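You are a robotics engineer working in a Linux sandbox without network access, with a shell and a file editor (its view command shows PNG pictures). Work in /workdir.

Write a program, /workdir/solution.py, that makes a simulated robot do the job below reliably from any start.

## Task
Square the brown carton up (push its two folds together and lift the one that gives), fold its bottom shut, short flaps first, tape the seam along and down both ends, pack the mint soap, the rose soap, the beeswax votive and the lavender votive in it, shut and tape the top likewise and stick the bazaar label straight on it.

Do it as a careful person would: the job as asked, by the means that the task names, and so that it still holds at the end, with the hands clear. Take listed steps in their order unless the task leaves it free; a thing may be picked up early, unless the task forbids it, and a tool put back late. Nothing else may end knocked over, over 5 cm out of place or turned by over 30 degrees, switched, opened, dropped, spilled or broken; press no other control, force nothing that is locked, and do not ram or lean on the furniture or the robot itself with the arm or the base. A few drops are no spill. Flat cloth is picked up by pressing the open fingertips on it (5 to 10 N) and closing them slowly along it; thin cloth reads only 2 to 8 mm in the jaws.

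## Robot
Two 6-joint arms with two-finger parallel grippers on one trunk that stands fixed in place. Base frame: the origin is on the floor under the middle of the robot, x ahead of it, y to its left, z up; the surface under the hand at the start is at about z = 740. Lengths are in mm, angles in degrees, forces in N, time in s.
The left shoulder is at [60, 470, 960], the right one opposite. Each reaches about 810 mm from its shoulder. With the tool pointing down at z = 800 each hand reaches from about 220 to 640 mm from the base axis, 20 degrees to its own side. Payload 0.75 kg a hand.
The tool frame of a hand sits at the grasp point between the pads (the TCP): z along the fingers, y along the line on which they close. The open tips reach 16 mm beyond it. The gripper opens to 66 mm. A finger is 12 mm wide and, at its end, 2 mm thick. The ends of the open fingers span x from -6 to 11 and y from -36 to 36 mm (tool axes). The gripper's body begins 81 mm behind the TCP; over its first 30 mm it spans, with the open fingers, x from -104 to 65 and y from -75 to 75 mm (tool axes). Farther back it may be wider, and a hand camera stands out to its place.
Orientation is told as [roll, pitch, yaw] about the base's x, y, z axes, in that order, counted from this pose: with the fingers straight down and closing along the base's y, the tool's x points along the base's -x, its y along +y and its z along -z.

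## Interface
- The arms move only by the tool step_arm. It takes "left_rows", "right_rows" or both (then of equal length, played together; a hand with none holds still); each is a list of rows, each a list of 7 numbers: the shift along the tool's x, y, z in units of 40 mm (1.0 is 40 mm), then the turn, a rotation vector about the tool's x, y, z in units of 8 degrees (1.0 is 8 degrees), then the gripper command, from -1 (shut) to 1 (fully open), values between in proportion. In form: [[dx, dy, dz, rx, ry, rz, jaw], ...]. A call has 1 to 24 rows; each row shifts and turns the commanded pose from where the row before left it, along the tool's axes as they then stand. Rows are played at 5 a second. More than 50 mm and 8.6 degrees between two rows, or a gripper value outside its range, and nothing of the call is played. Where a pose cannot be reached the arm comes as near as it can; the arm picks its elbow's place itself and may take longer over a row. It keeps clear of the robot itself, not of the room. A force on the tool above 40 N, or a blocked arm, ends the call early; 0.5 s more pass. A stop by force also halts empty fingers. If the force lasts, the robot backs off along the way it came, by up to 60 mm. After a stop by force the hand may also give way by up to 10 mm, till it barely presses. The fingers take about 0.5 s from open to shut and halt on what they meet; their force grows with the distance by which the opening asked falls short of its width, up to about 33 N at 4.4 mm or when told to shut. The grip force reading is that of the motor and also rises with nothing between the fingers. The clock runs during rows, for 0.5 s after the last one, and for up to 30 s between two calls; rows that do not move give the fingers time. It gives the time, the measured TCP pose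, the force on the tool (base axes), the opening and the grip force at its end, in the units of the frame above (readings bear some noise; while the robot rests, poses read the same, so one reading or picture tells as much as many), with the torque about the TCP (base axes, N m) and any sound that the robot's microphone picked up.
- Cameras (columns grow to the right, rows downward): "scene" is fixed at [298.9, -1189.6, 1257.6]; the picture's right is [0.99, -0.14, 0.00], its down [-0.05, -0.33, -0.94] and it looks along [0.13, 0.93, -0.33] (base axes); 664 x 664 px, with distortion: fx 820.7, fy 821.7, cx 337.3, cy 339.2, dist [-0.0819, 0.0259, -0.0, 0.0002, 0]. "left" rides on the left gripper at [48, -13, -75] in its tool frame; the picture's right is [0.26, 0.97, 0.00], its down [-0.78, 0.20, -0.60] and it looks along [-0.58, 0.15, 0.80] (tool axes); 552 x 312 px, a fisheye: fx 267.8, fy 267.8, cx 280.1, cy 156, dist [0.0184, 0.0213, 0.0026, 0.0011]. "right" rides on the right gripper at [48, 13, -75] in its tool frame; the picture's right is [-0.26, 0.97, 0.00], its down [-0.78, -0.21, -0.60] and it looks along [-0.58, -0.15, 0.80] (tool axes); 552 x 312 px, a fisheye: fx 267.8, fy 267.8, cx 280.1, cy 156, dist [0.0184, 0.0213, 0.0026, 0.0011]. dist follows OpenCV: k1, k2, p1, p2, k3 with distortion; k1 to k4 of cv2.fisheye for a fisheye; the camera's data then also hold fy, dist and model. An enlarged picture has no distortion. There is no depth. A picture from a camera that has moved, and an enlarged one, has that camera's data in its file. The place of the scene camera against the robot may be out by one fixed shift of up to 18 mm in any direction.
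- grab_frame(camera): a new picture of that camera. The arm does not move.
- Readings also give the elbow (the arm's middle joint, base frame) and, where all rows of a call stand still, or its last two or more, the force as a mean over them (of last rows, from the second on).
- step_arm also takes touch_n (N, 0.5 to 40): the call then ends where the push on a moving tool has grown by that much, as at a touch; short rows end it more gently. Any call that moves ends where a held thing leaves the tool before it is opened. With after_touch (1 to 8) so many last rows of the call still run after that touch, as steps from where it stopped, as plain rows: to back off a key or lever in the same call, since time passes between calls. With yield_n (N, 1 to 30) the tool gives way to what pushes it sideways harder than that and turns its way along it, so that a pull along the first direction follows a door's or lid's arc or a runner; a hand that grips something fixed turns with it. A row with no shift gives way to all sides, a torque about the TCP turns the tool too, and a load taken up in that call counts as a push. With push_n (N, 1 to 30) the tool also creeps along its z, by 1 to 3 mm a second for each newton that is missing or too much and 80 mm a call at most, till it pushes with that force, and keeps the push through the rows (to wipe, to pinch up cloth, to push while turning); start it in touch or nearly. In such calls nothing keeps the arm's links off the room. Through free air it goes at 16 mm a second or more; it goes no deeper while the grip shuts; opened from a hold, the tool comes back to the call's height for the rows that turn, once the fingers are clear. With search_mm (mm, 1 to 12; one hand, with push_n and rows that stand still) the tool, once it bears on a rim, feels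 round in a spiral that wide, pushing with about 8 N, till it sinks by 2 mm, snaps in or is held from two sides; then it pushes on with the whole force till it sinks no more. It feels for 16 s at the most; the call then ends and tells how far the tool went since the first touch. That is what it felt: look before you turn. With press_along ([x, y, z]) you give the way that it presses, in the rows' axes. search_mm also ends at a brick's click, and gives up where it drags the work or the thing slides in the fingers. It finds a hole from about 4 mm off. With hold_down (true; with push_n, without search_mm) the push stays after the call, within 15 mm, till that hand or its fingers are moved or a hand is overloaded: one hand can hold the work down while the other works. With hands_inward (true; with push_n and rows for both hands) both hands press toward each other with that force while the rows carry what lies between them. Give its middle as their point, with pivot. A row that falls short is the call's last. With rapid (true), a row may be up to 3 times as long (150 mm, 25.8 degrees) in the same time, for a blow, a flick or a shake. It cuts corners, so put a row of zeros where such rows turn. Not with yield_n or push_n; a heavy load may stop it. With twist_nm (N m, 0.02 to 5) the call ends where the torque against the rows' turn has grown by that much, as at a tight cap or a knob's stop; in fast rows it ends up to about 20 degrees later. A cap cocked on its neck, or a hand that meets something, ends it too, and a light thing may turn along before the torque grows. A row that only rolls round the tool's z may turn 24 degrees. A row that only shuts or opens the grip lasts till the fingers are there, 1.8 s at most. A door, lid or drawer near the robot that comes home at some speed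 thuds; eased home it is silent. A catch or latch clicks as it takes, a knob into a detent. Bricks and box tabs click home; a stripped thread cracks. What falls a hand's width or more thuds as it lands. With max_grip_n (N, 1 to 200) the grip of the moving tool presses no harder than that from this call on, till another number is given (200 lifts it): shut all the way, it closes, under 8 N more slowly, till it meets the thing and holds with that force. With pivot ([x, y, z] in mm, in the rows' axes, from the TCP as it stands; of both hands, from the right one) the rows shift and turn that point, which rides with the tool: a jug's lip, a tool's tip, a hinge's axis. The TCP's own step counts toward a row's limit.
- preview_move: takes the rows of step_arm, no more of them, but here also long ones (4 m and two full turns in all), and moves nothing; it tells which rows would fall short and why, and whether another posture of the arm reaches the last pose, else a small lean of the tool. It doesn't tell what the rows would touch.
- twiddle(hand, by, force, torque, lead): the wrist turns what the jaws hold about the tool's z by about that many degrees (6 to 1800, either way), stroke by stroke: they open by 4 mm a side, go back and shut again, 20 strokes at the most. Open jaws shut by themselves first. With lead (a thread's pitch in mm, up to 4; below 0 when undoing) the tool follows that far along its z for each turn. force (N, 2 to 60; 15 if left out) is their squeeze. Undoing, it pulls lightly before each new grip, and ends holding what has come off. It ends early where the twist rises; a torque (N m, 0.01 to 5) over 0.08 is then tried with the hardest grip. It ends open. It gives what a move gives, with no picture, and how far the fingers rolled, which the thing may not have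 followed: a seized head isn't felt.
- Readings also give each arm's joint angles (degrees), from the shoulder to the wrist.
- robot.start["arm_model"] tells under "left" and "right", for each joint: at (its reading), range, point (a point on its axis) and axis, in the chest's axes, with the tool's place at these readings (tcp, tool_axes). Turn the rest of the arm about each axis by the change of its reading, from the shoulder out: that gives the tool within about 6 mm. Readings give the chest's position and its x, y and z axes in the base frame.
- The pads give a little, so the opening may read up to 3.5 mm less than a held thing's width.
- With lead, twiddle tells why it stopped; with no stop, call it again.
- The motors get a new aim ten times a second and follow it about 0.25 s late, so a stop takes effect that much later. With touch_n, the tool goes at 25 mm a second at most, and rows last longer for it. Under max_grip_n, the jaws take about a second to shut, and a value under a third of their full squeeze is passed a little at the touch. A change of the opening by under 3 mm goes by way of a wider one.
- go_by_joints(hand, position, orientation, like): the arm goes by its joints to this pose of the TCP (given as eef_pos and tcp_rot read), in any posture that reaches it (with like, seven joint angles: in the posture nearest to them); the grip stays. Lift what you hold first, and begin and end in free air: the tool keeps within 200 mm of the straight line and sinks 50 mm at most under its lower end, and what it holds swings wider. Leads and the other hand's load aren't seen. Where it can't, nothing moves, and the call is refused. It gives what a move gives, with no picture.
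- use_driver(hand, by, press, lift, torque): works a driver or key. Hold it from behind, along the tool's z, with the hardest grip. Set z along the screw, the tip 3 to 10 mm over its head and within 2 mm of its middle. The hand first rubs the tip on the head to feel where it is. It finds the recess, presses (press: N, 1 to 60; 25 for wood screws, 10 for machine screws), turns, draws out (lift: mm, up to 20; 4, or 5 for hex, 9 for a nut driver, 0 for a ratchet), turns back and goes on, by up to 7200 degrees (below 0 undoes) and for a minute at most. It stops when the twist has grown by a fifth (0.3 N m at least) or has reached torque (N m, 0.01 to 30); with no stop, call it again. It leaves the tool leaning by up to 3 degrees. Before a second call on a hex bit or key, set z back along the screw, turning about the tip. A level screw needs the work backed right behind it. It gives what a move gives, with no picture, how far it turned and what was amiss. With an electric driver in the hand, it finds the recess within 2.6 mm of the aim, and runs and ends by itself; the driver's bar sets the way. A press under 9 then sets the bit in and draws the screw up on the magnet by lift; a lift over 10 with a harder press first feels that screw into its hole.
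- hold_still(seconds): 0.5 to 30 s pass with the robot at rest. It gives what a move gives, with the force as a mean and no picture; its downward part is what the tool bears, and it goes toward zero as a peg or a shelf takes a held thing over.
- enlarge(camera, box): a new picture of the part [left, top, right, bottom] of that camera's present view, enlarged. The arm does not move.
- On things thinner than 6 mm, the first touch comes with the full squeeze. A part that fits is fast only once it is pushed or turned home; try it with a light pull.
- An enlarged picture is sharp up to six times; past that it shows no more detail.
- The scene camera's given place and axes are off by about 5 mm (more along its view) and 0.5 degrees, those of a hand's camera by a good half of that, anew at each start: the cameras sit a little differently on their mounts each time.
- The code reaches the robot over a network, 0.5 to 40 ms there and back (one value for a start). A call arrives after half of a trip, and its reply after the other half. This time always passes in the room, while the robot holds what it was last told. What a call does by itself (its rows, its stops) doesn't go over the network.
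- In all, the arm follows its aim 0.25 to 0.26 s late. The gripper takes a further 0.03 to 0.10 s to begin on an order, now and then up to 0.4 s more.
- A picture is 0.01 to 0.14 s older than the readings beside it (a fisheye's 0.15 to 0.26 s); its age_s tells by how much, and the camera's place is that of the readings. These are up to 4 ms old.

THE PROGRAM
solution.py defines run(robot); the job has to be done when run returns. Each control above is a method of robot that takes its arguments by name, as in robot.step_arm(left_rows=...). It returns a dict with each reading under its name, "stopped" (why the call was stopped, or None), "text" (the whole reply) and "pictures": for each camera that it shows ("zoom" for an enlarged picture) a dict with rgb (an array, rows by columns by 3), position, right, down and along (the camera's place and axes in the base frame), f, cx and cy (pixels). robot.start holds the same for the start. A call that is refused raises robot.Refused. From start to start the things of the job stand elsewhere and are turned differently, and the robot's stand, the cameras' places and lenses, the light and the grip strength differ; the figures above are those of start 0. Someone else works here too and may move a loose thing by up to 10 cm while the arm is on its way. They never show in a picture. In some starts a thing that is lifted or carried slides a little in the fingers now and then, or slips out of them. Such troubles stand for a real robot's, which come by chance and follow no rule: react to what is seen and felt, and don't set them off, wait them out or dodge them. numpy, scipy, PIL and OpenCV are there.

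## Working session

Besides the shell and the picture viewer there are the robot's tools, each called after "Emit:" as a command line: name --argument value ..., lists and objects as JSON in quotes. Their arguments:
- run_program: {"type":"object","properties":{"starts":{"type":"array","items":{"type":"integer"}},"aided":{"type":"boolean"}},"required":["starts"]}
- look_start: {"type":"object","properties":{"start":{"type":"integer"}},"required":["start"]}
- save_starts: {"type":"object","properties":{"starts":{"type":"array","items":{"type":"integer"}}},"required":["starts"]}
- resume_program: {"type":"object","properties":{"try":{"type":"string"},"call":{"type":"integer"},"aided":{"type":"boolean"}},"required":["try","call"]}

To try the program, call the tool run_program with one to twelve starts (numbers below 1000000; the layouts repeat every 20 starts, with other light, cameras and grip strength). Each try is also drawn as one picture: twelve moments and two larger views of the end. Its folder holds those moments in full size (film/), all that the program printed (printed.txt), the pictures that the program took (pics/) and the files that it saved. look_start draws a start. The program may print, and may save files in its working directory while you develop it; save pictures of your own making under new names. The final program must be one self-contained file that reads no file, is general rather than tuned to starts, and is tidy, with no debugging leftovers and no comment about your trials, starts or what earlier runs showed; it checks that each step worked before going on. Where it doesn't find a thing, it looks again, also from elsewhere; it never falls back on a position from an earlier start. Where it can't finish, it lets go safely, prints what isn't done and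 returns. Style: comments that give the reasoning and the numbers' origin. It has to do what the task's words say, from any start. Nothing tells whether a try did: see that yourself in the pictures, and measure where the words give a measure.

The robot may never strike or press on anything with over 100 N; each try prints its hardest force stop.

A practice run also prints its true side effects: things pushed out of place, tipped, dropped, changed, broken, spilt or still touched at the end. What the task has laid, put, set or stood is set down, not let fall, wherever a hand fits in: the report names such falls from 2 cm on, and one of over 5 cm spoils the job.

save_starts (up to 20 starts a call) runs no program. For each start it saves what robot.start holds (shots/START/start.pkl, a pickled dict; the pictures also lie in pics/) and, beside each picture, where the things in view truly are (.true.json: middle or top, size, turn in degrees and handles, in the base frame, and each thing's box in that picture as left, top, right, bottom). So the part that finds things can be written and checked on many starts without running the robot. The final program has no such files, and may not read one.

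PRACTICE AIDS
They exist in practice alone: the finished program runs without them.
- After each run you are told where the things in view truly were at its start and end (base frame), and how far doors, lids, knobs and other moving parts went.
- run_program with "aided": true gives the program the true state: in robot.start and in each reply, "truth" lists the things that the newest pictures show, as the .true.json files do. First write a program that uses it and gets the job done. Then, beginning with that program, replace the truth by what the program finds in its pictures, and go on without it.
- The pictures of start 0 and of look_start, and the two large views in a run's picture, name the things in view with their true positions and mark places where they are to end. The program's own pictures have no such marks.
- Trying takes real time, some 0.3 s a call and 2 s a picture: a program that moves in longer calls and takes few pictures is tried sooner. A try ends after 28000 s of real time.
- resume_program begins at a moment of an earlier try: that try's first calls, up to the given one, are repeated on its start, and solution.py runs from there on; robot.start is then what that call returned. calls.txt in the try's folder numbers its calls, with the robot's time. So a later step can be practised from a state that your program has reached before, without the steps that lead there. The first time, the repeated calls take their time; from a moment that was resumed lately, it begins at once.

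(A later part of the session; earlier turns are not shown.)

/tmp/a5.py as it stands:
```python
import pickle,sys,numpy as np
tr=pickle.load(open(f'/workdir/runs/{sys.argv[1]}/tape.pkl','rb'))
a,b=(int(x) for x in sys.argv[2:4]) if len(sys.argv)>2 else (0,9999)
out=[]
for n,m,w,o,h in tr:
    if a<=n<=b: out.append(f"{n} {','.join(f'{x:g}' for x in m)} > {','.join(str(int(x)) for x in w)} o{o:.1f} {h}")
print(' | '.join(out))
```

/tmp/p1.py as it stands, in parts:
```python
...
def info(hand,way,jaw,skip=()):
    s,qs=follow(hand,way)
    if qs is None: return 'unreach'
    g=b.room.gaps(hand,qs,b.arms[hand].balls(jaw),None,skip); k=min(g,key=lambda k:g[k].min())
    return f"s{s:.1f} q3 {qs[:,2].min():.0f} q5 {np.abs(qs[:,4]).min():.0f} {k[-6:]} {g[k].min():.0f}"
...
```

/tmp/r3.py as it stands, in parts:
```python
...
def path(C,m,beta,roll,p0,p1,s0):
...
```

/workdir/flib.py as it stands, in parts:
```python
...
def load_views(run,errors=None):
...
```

View /workdir/pics/a.png

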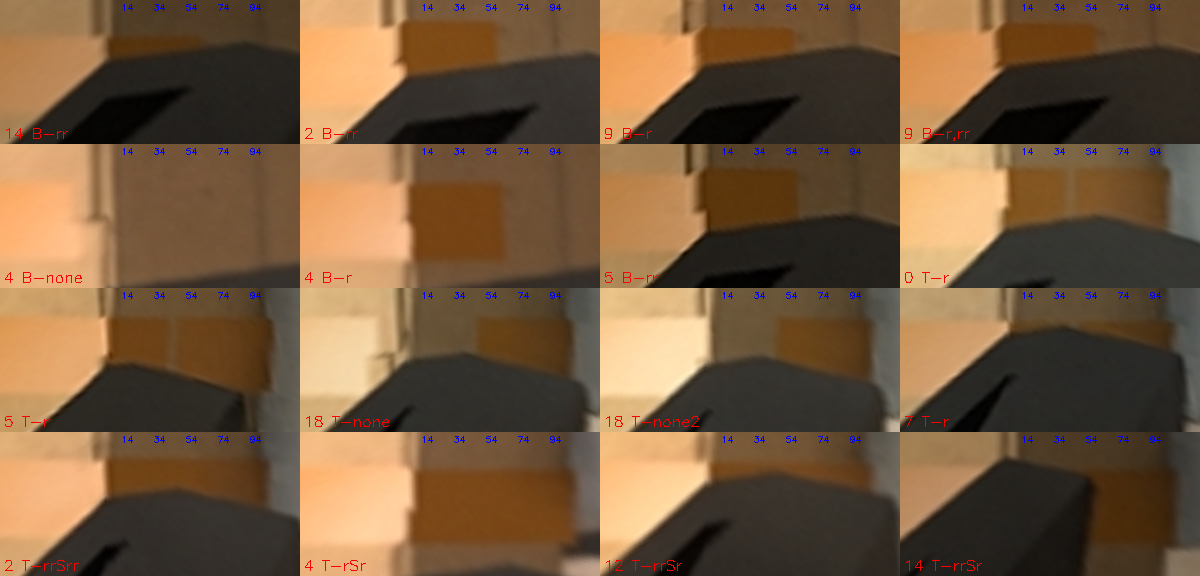

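```bash
cd /workdir && cat > /tmp/c8.py <<'E'
import sys; sys.path.insert(0,'/workdir')
from flib import *
V=load_views('087_start7'); v=[v for v in V if v.info['n']<790][-1]; print(v.info['n'],v.info['fresh']); print(v.info['truth']['red tape gun'])
for k in ('front top flap','back top flap'): print(v.info['truth']['brown carton '+k])
E
python3 /tmp/c8.py; python3 /tmp/a5.py 087_start18 865 887; echo; python3 /tmp/a5.py 087_start18 968 991; echo;  python3 /tmp/a5.py 087_start4 405 429; echo;  python3 /tmp/a5.py 087_start2 905 928
```

```text
789 {'mint soap', 'brown carton front top flap', 'brown carton inside', 'brown carton left top flap', 'rose soap', 'brown carton', 'bazaar label', 'lavender votive', 'brown carton back wall', 'beeswax votive', 'brown carton back top flap', 'brown carton right top flap', 'red tape gun', 'brown carton left bottom flap', 'brown carton left wall', 'brown carton front bottom flap'}
{'name': 'red tape gun', 'centre': [558.0, -362.0, 990.0], 'size': [307.0, 125.0, 58.0], 'yaw': 141.0, 'tilt': 88, 'foot_top_z': [824.0, 1155.0], 'handles': [[566.0, -366.0, 1084.0]]}
{'name': 'brown carton front top flap', 'centre': [424.0, -167.0, 843.0], 'handles': [[402.0, -188.0, 843.0]], 'moves': 'turns', 'axis': [0.7, -0.72, 0.0], 'pivot': [451.0, -141.0, 843.0], 'now': 90.3, 'shut_open': [90.0, 0.0]}
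{'name': 'brown carton back top flap', 'centre': [373.0, -225.0, 843.0], 'handles': [[394.0, -204.0, 843.0]], 'moves': 'turns', 'axis': [-0.7, 0.72, 0.0], 'pivot': [345.0, -252.0, 843.0], 'now': 90.3, 'shut_open': [90.0, 0.0]}
865 88,6,-60,0,2 > 88,4,7 o22.1 rip, rip | 867 92,6,-60,1,2 > 90,5,6 o22.0  | 868 96,6,-60,1,2 > 96,5,6 o22.0  | 869 100,6,-60,1,2 > 99,4,5 o22.0  | 870 104,6,-60,1,2 > 102,4,5 o22.0  | 871 108,6,-60,1,2 > 107,4,5 o22.0  | 872 112,6,-60,1,2 > 112,5,5 o22.0  | 873 116,6,-60,1,2 > 126,9,-7 o22.0  | 874 116,-8,-62 > 124,6,-20 o22.1  | 875 122,-8,-62,-3 > 123,7,-20 o22.0  | 876 122,-8,-62,-4.25 > 122,6,-20 o22.1  | 877 122,-8,-62,-5.5 > 121,7,-21 o22.1  | 878 122,-8,-62,-6.75 > 120,7,-20 o22.2  | 879 122,-8,-62,-8 > 119,7,-21 o22.2  | 880 122,-8,-62,-9.25 > 117,7,-21 o22.2  | 881 122,-8,-62,-10.5 > 113,6,-21 o22.5  | 882 122,-8,-62,-11.75 > 108,5,-22 o23.0  | 883 122,-8,-62,-13 > 105,5,-22 o23.6  | 884 122,-8,-62,-14.25 > 103,6,-23 o23.7  | 885 122,-52,-62,-14.25 > 99,8,-64 o24.2 snap | 886 140,70,-40 > 146,5,57 o24.0 

968 88,6,-60,0,2 > 85,3,8 o22.2 rip, rip | 970 92,6,-60,1,2 > 87,4,8 o22.0  | 971 96,6,-60,1,2 > 92,4,7 o22.0  | 972 100,6,-60,1,2 > 96,4,7 o22.0  | 973 104,6,-60,1,2 > 100,4,7 o22.0 rip | 974 108,6,-60,1,2 > 105,4,7 o22.0  | 975 112,6,-60,1,2 > 109,4,7 o22.0  | 976 116,6,-60,1,2 > 113,5,7 o22.0  | 977 120,6,-60,1,2 > 120,6,5 o22.0  | 978 124,6,-60,1,2 > 130,8,-7 o21.9  | 979 124,-8,-62 > 127,6,-19 o21.9  | 980 122,-8,-62,-3 > 123,6,-21 o21.8  | 981 122,-8,-62,-4.25 > 122,6,-22 o21.9  | 982 122,-8,-62,-5.5 > 120,6,-23 o21.9  | 983 122,-8,-62,-6.75 > 119,6,-23 o22.1  | 984 122,-8,-62,-8 > 116,6,-23 o21.9  | 985 122,-8,-62,-9.25 > 113,7,-23 o23.1  | 986 122,-8,-62,-10.5 > 111,7,-22 o23.3  | 987 122,-8,-62,-11.75 > 110,6,-23 o23.3  | 988 122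,-8,-62,-13 > 106,6,-23 o23.9  | 989 122,-52,-62,-13 > 101,9,-66 o24.3  | 990 140,70,-40 > 145,6,58 o24.2 snap

405 88,6,-60,0,2 > 87,3,11 o21.9 rip, rip | 407 92,6,-60,1,2 > 91,3,11 o21.9  | 408 96,6,-60,1,2 > 94,4,10 o21.9  | 409 100,6,-60,1,2 > 100,4,9 o21.9  | 410 104,6,-60,1,2 > 103,4,9 o22.0  | 411 108,6,-60,1,2 > 108,4,9 o22.0  | 412 112,6,-60,1,2 > 112,3,9 o22.0  | 413 116,6,-60,1,2 > 116,4,9 o22.0  | 414 120,6,-60,1,2 > 124,3,6 o22.0  | 415 124,6,-60,1,2 > 133,6,-4 o21.8  | 416 124,-8,-62 > 129,4,-17 o21.8  | 417 122,-8,-62,-3 > 124,4,-21 o21.8  | 418 122,-8,-62,-4.25 > 123,4,-20 o21.8  | 419 122,-8,-62,-5.5 > 122,5,-20 o22.1  | 420 122,-8,-62,-6.75 > 119,4,-20 o22.4  | 421 122,-8,-62,-8 > 116,4,-19 o22.8  | 422 122,-8,-62,-9.25 > 114,5,-18 o22.9  | 423 122,-8,-62,-10.5 > 114,5,-18 o22.9  | 424 122,-8,-62,-11.75 > 114,5,-19 o22.9  | 425 122,-8,-62,-13 > 114,4,-19 o22.9  | 426 122,-8,-62,-14.25 > 113,4,-20 o22.9  | 427 122,-52,-62,-14.25 > 113,5,-61 o23.3  | 428 140,70,-40 > 146,1,64 o23.1 snap

905 88,6,-60,0,2 > 88,4,7 o22.8 rip, rip | 907 92,6,-60,1,2 > 92,5,6 o22.8  | 908 96,6,-60,1,2 > 95,6,5 o22.9  | 909 100,6,-60,1,2 > 98,5,5 o22.9  | 910 104,6,-60,1,2 > 103,4,5 o22.9 rip | 911 108,6,-60,1,2 > 107,5,5 o22.9  | 912 112,6,-60,1,2 > 111,5,5 o22.9  | 913 116,6,-60,1,2 > 115,5,5 o22.9  | 914 120,6,-60,1,2 > 126,7,1 o22.9  | 915 120,-8,-62 > 125,7,-20 o22.2  | 916 122,-8,-62,-3 > 124,6,-19 o22.2  | 917 122,-8,-62,-4.25 > 123,6,-18 o22.2  | 918 122,-8,-62,-5.5 > 123,5,-19 o22.0  | 919 122,-8,-62,-6.75 > 122,5,-19 o22.0  | 920 122,-8,-62,-8 > 120,5,-20 o22.0 rip | 921 122,-8,-62,-9.25 > 118,5,-20 o22.2  | 922 122,-8,-62,-10.5 > 115,5,-20 o22.5  | 923 122,-8,-62,-11.75 > 113,6,-21 o23.2  | 924 122,-8,-62,-13 > 113,6,-22 o23.2  | 925 122,-8,-62,-14.25 > 113,6,-22 o23.2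  | 926 122,-52,-62,-14.25 > 111,8,-67 o23.6 rip, snap, rip, rip | 927 140,70,-40 > 145,6,58 o23.3 snap
```

```bash
cd /workdir && wc -l fin/*.py && ls
```

```text
   160 fin/01kin.py
    98 fin/02room.py
   267 fin/03see.py
   299 fin/04arm.py
   162 fin/05things.py
   178 fin/06find.py
   170 fin/07goods.py
   269 fin/08open.py
   220 fin/09flaps.py
   194 fin/10tape.py
    97 fin/11pack.py
   121 fin/12label.py
    77 fin/13job.py
  2312 total
__pycache__
all.py
an.py
both.py
cks
dev.py
dry.py
ed.py
exp.py
fin
fin_087
fl.py
flib.py
fp.py
gunx.py
last.sh
lay.py
layouts.pkl
lb.py
lib.py
log.txt
mk.sh
mont.py
pics
pk.py
rec.pkl
replay.py
runs
shots
solution.py
sq.py
src
start0
sum.sh
tp.py
ut.py
views.pkl
x0.py
x1.py
x2.py
```

```bash
cd /workdir && cat fin/10tape.py fin/13job.py
```

```text
# ---------------------------------------------------------------- taping

GUN_Z = 769.0      # the middle of the lying gun, about which the next two points are given
GRIP, ROLLER = vec(-48, -17.3, -5), vec(141.5, -50.5, 0)
GUN_LEAN, GUN_DROOP = 42.0, 11.0      # lifted, the gun sinks between the pads till its handle meets the palm
GUN_SAG = vec(0, -0.35, -0.2, 0, 0, 0)
GUN_BALLS = np.array([(36, 9, 0, 58), (135, -45, 0, 32), (95, -25, 0, 32), (-140, -17, 0, 20), (-100, -17, 0, 20)], float)

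# The roller's way as (along the seam, above the top, the gun's tilt, forces along and down); its radius is 12.
# Tape sticks only to a wall that the roller meets first, and the blade clears the far corner only from -60 on.
END_WALL, TAPE_DOWN = LONG / 2 + BOARD, 52.0      # the leaflet shows the tape half way down the ends
STRIP_START = [(-150, 20, 15), (-145, -TAPE_DOWN, 15), (-122, -TAPE_DOWN, 15), (-122, -10, 12)]
STRIP_MIDDLE = [(-50, 5, -8, 1, 4), (0, 5, -15, 1, 4), (90, 5, -15, 1, 4), (88, 6, -60, 0, 2)]
STRIP_END = [(122, -8, -62), (122, -TAPE_DOWN, -62), (152, -TAPE_DOWN, -60), (160, 30, -52), (140, 70, -40)]


def gun_way(place):
    """The right hand's way to the lying gun's handle, from behind, and up with it."""
    p, R = level(place, GUN_Z) + turn(Z, place[2]) @ GRIP, aim(place[2], GUN_LEAN, 180)
    return [Row(p - R[:, 2] * 70 + Z * 30, R, 50), Row(p - R[:, 2] * 40, R), Row(p, R), Row(p + Z * 75, R)]


def gun_in_hand(x):
    """The gun's middle and axes in the tool's frame, from the grip's place on it and the tool's turns against it."""
    axes = (from_rotvec(vec(x[4], 0, x[5])) @ aim(0, x[3], 180)).T
    return -axes @ x[:3], axes


class Taper(Folder):
    """Works the tape gun with the right hand."""

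    def __init__(self, robot):
        super().__init__(robot)
        self.gun, self.gun_place = gun_in_hand(vec(*GRIP, GUN_LEAN + GUN_DROOP, 0, 0)), None
        self.mark, self.taped = None, False      # where the roller is wanted; whether the upper seam is taped

    def see_gun_in_hand(self):
        """Measures how the gun sits in the fingers; tells whether it is there."""
        arm, view = self.right, self.look("right")

        def model(x):
            p, R = gun_in_hand(x)
            p, R = arm.at + arm.axes @ (p - R @ Z * GUN_Z), arm.axes @ R
            return [(view, colour, moved(boxes, p, R), moved(screens, p, R)) for colour, boxes, screens in KINDS["tape gun"].parts]

        found = fit(model, (*GRIP, GUN_LEAN + GUN_DROOP, 0, 0), (8, 1, 4, 6, 2, 2))
        self.gun = p, R = gun_in_hand(found.x)
        arm.load = np.column_stack([p + GUN_BALLS[:, :3] @ R.T, GUN_BALLS[:, 3]])
        return 16 < arm.opening < 28 and found.count > 20

    def take_gun(self):
        for _ in range(4):
            self.find("tape gun")
            place = self.places["tape gun"]
            self.begin(self.choose("right", [(gun_way(place), 0)], 50, ("tape gun",)), "grip the tape gun")
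            if self.find("tape gun", [self.look("right")]) > 12 or norm(self.right.p - gun_way(place)[0].p) > 1:
                continue
            way = gun_way(self.places["tape gun"])
            self.move("right", way[1], speed=80)
            self.settle("right")
            self.move("right", way[2], speed=80)
            self.move("right", Row(jaw=SHUT), STAY, STAY, STAY, max_grip_n=200)
            if 16 < self.right.opening < 28:      # the handle is 22 thick
                self.right.bias = self.right.bias + GUN_SAG
                if not self.move("right", way[3], STAY, speed=80, may_stop=True) and self.see_gun_in_hand():
                    self.gun_place = self.places["tape gun"] if self.gun_place is None else self.gun_place
                    self.forget("tape gun")
                    return
                self.move("right", way[2])
                self.drop_gun()
            self.move("right", Row(jaw=50), STAY, *way[1::-1])
        raise Trouble("the tape gun could not be taken")

    def drop_gun(self):
        self.right.bias, self.right.load = self.right.bias - GUN_SAG, NO_LOAD

    def put_gun(self):
        """Lays the gun where it was. Its nose lands first, and it turns level between the pads."""
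        p, R = self.gun
        grip = -R.T @ p
        way = gun_way(self.gun_place + level(turn(Z, self.gun_place[2]) @ (grip - GRIP), 0))
        if self.right.opening > 10:      # else it has slipped out
            self.begin(self.choose("right", [([way[3]], 0)], 22), "lay the tape gun down")
            self.move("right", Row(way[2].p + Z * ((grip - GRIP)[2] + 9)), speed=60)
            self.feel("right", -Z, 21, lag=2)
            self.move("right", Row(jaw=50), STAY, STAY)
            self.drop_gun()
            self.move("right", Row(self.right.p + Z * 6), *way[1::-1], speed=80)
        else:
            self.drop_gun()
        self.note("tape gun", self.gun_place)
        self.find("tape gun", [self.look("right")])

    def rolling(self, along, up, tilt, push_along=0.0, push_down=0.0):
        """The tool's pose for a mark of the roller's way."""
        e, (p, R) = self.carton.out(1) @ turn(Z, 90), self.gun
        nose, back = e * sind(tilt) - Z * cosd(tilt), -e * cosd(tilt) - Z * sind(tilt)
        axes = np.column_stack([nose, back, np.cross(nose, back)]) @ R.T
        return Row(self.carton.top + e * along + Z * up - axes @ (p + R @ ROLLER), axes, SHUT, e * push_along - Z * push_down)

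    def roll(self, *marks, speed=50.0):
        """Takes the roller through the marks, and gives its place as (along, across, up)."""
        way = []
        for a, b in zip([self.mark, *marks], marks):
            # The gun turns about its roller, which straight legs of the tool follow only if they are short.
            a, b = (np.pad(vec(*mark), (0, 5 - len(mark))) for mark in (a, b))
            way += [self.rolling(*mark) for mark in np.linspace(a, b, int(abs(a[2] - b[2]) / 6) + 2)[1:]]
        self.move("right", *way, speed=speed)
        self.mark, (p, R) = marks[-1], self.gun
        return (self.right.at + self.right.axes @ (p + R @ ROLLER) - self.carton.top) @ self.carton.R

    def press_wall(self, mark, opening):
        """Presses the roller on an end wall till the handle prises the jaws 2 mm apart; gives the push for that.

        The tape needs about 4 N. The force reading cannot tell that, but the grip gives way at about 5.
        """
        for force in np.arange(3, 15, 1.25) * -np.sign(mark[0]):
            self.roll((*mark, force), (*mark, force), speed=30)
            if self.right.opening > opening + 1.8:
                break
        return force

    def holding_plan(self, strip):
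        """The left hand's way to press the carton down behind the roller, clear of the gun at the far wall."""
        c = self.carton
        points, radii = arm_balls("right", strip.qs[-len(strip.qs) // 3::2], self.right.balls(22))
        other = points.reshape(-1, 3), np.tile(radii, len(points))
        options = []
        for along, yaw, lean, roll in product((35, 15, -5), range(0, 60, 10), (45, 55, 65), (180, 0)):
            R = aim(c.yaw + 90 + yaw, lean, roll)
            options.append(([tip_row(c.by_hinge(3, inward, up, along), R, SHUT, -Z * force)
                             for inward, up, force in ((-20, 60, 0), (58, 25, 0), (58, 3, 0), (58, 3, 13))], along / 10))
        return self.choose("left", options, SHUT, ("carton",), other=other)

    def seal(self):
        """Shuts the long flaps and tapes them; a strip that broke off is covered by a whole one."""
        for _ in range(3):
            if not self.taped:
                self.shut_long_flaps()
                self.take_gun()
                self.taped = self.lay_strip()
                self.put_gun()
            self.park("left")
            self.taped &= min(self.see_carton({}, {1: 45, 3: 45}, looks=END_LOOKS).folds[[1, 3]]) > 78
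            if self.taped:
                return
        raise Trouble("the tape does not go on in one piece")

    def lay_strip(self):
        """Lays tape from the near end wall over the seam and down the far one, while the left hand holds the carton.

        Tells whether it went on in one piece: it rips off the roll every 30 mm, and snaps where it ends.
        """
        marks = STRIP_START + STRIP_MIDDLE + STRIP_END
        plan = self.choose("right", [([self.rolling(*mark) for mark in marks], 0)], 22, ("carton",))
        self.begin(plan, "run the tape gun over the carton")
        hold = self.holding_plan(plan)
        if hold is None or not self.see_gun_in_hand():
            raise Trouble("the tape cannot be laid")
        self.heard, self.mark = "", STRIP_START[0]
        self.roll(STRIP_START[1], speed=80)
        self.settle("right")
        opening = self.right.opening
        force = self.press_wall(STRIP_START[2], opening)
        wall = self.roll((*STRIP_START[3], force), speed=30)[0]
        # Pressed on the wall, the roller jumps forward as it tops the corner. It is set down close to that.
        for up in range(-6, 25, 3):
            if self.roll((STRIP_START[3][0], up, 10, force))[0] > wall + 14:
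                break
        near = self.heard.count("rip")
        self.roll((-98, up, 8), (-98, 5, 5, 0, 4), (-96, 5, 5, 0, 4), speed=25)
        self.roll(*STRIP_MIDDLE[:2])
        # Half the strip holds the flaps while the left hand moves round behind the roller.
        self.move("left", Row(push=NIL), Row(self.left.p + Z * 30), speed=80)
        self.go("left", hold.way[0], hold.qs[0])
        self.roll(*STRIP_MIDDLE[2:])
        self.move("left", *hold.way[1:], STAY)
        top = max(self.roll((92, 6, -60, 1, 2))[2], 8)
        for along in range(96, 150, 4):
            if top - self.roll((along, 6, -60, 1, 2))[2] > 5:
                break
        # The roller has dropped off the corner. The tape bridges the gap only if the wall is met close below that.
        up = -8
        self.roll((along, up, -62))
        force, so_far = self.press_wall((122, up, -62), opening), self.heard.count("rip")
        self.roll((122, up + 8 - TAPE_DOWN, -62, force), speed=20)
        whole = near > 0 and self.heard.count("rip") > so_far and "snap" not in self.heard
        self.roll(*STRIP_END[2:], speed=60)
        if self.heard.rfind("snap") <= self.heard.rfind("rip"):      # the carton is not let go while it hangs on the tape
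            self.roll((120, 130, -30), speed=60)
        self.move("left", Row(push=NIL), *hold.way[1::-1], speed=80)
        return whole


# ---------------------------------------------------------------- the job

class Job(Labeller):
    def steps(self):
        """The job's steps in their order. Each begins from what is seen, and so may be begun again."""
        return [("look the table over", self.survey),
                ("square the carton", self.square),
                ("stand it on end", self.stand_up),
                ("fold the bottom's short flaps", self.fold_short_flaps),
                ("shut and tape the bottom", self.seal),
                ("turn the carton over", self.turn_over),
                ("spread the top's long flaps", self.spread),
                *((f"pack the {name}", lambda name=name: self.pack(name)) for name in SLOTS),
                ("fold the top's short flaps", self.fold_short_flaps),
                ("shut and tape the top", self.seal),
                ("lay the label on", self.lay_label),
                ("rub the label down", self.rub_label),
                ("draw the hands back", lambda: self.park(*SIDE))]

    def turn_over(self):
        for _ in range(3):
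            if self.carton.folds[5] > 45:
                self.taped = False
                return
            self.centre()
            self.carry(True)
        raise Trouble("the carton is not turned over")

    def let_go(self):
        """Lifts the hands off what they touch, sets down what they hold, and draws them back."""
        for hand, arm in reversed(self.arms.items()):      # the gun's tape tears while the left hand still presses
            if not self.parked(hand):
                arm.restart(*arm.neutral())
                self.move(hand, Row(arm.p + Z * np.clip(TABLE_Z + 330 - arm.p[2], 0, 110)), may_stop=True)
        if self.held:
            self.put_aside()
        elif self.gun_place is not None and "tape gun" not in self.places:
            self.put_gun()
        self.park(*SIDE)

    def look_again(self):
        """Finds the carton and the loose things as a mishap has left them."""
        if self.carton and self.carton.stands:
            self.see_carton({}, {1: 46, 3: 46})
        for name, place in list(self.places.items()):
            if len(place) == 3 and "unknown" not in self.room and not (name in GOODS and self.over_carton(place) and self.see_packed(name, place)):
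                self.find(name)

    def attempt(self, step):
        """Does a step, and after a mishap begins it again, twice at the most."""
        for again in (True, True, False):
            try:
                return step()
            except Trouble:
                if not again:
                    raise
                self.let_go()
                self.look_again()


def run(robot):
    job = Job(robot)
    steps = job.steps()
    try:
        while steps:
            job.attempt(steps[0][1])
            steps.pop(0)
    except Trouble as trouble:
        print(f"Stopped, because {trouble}. Not done: {'; '.join(what for what, _ in steps)}.")
        try:
            job.let_go()
        except Trouble as trouble:
            print(f"The hands stay where they are, because {trouble}.")
    else:
        print("The carton is packed, taped and labelled.")
```

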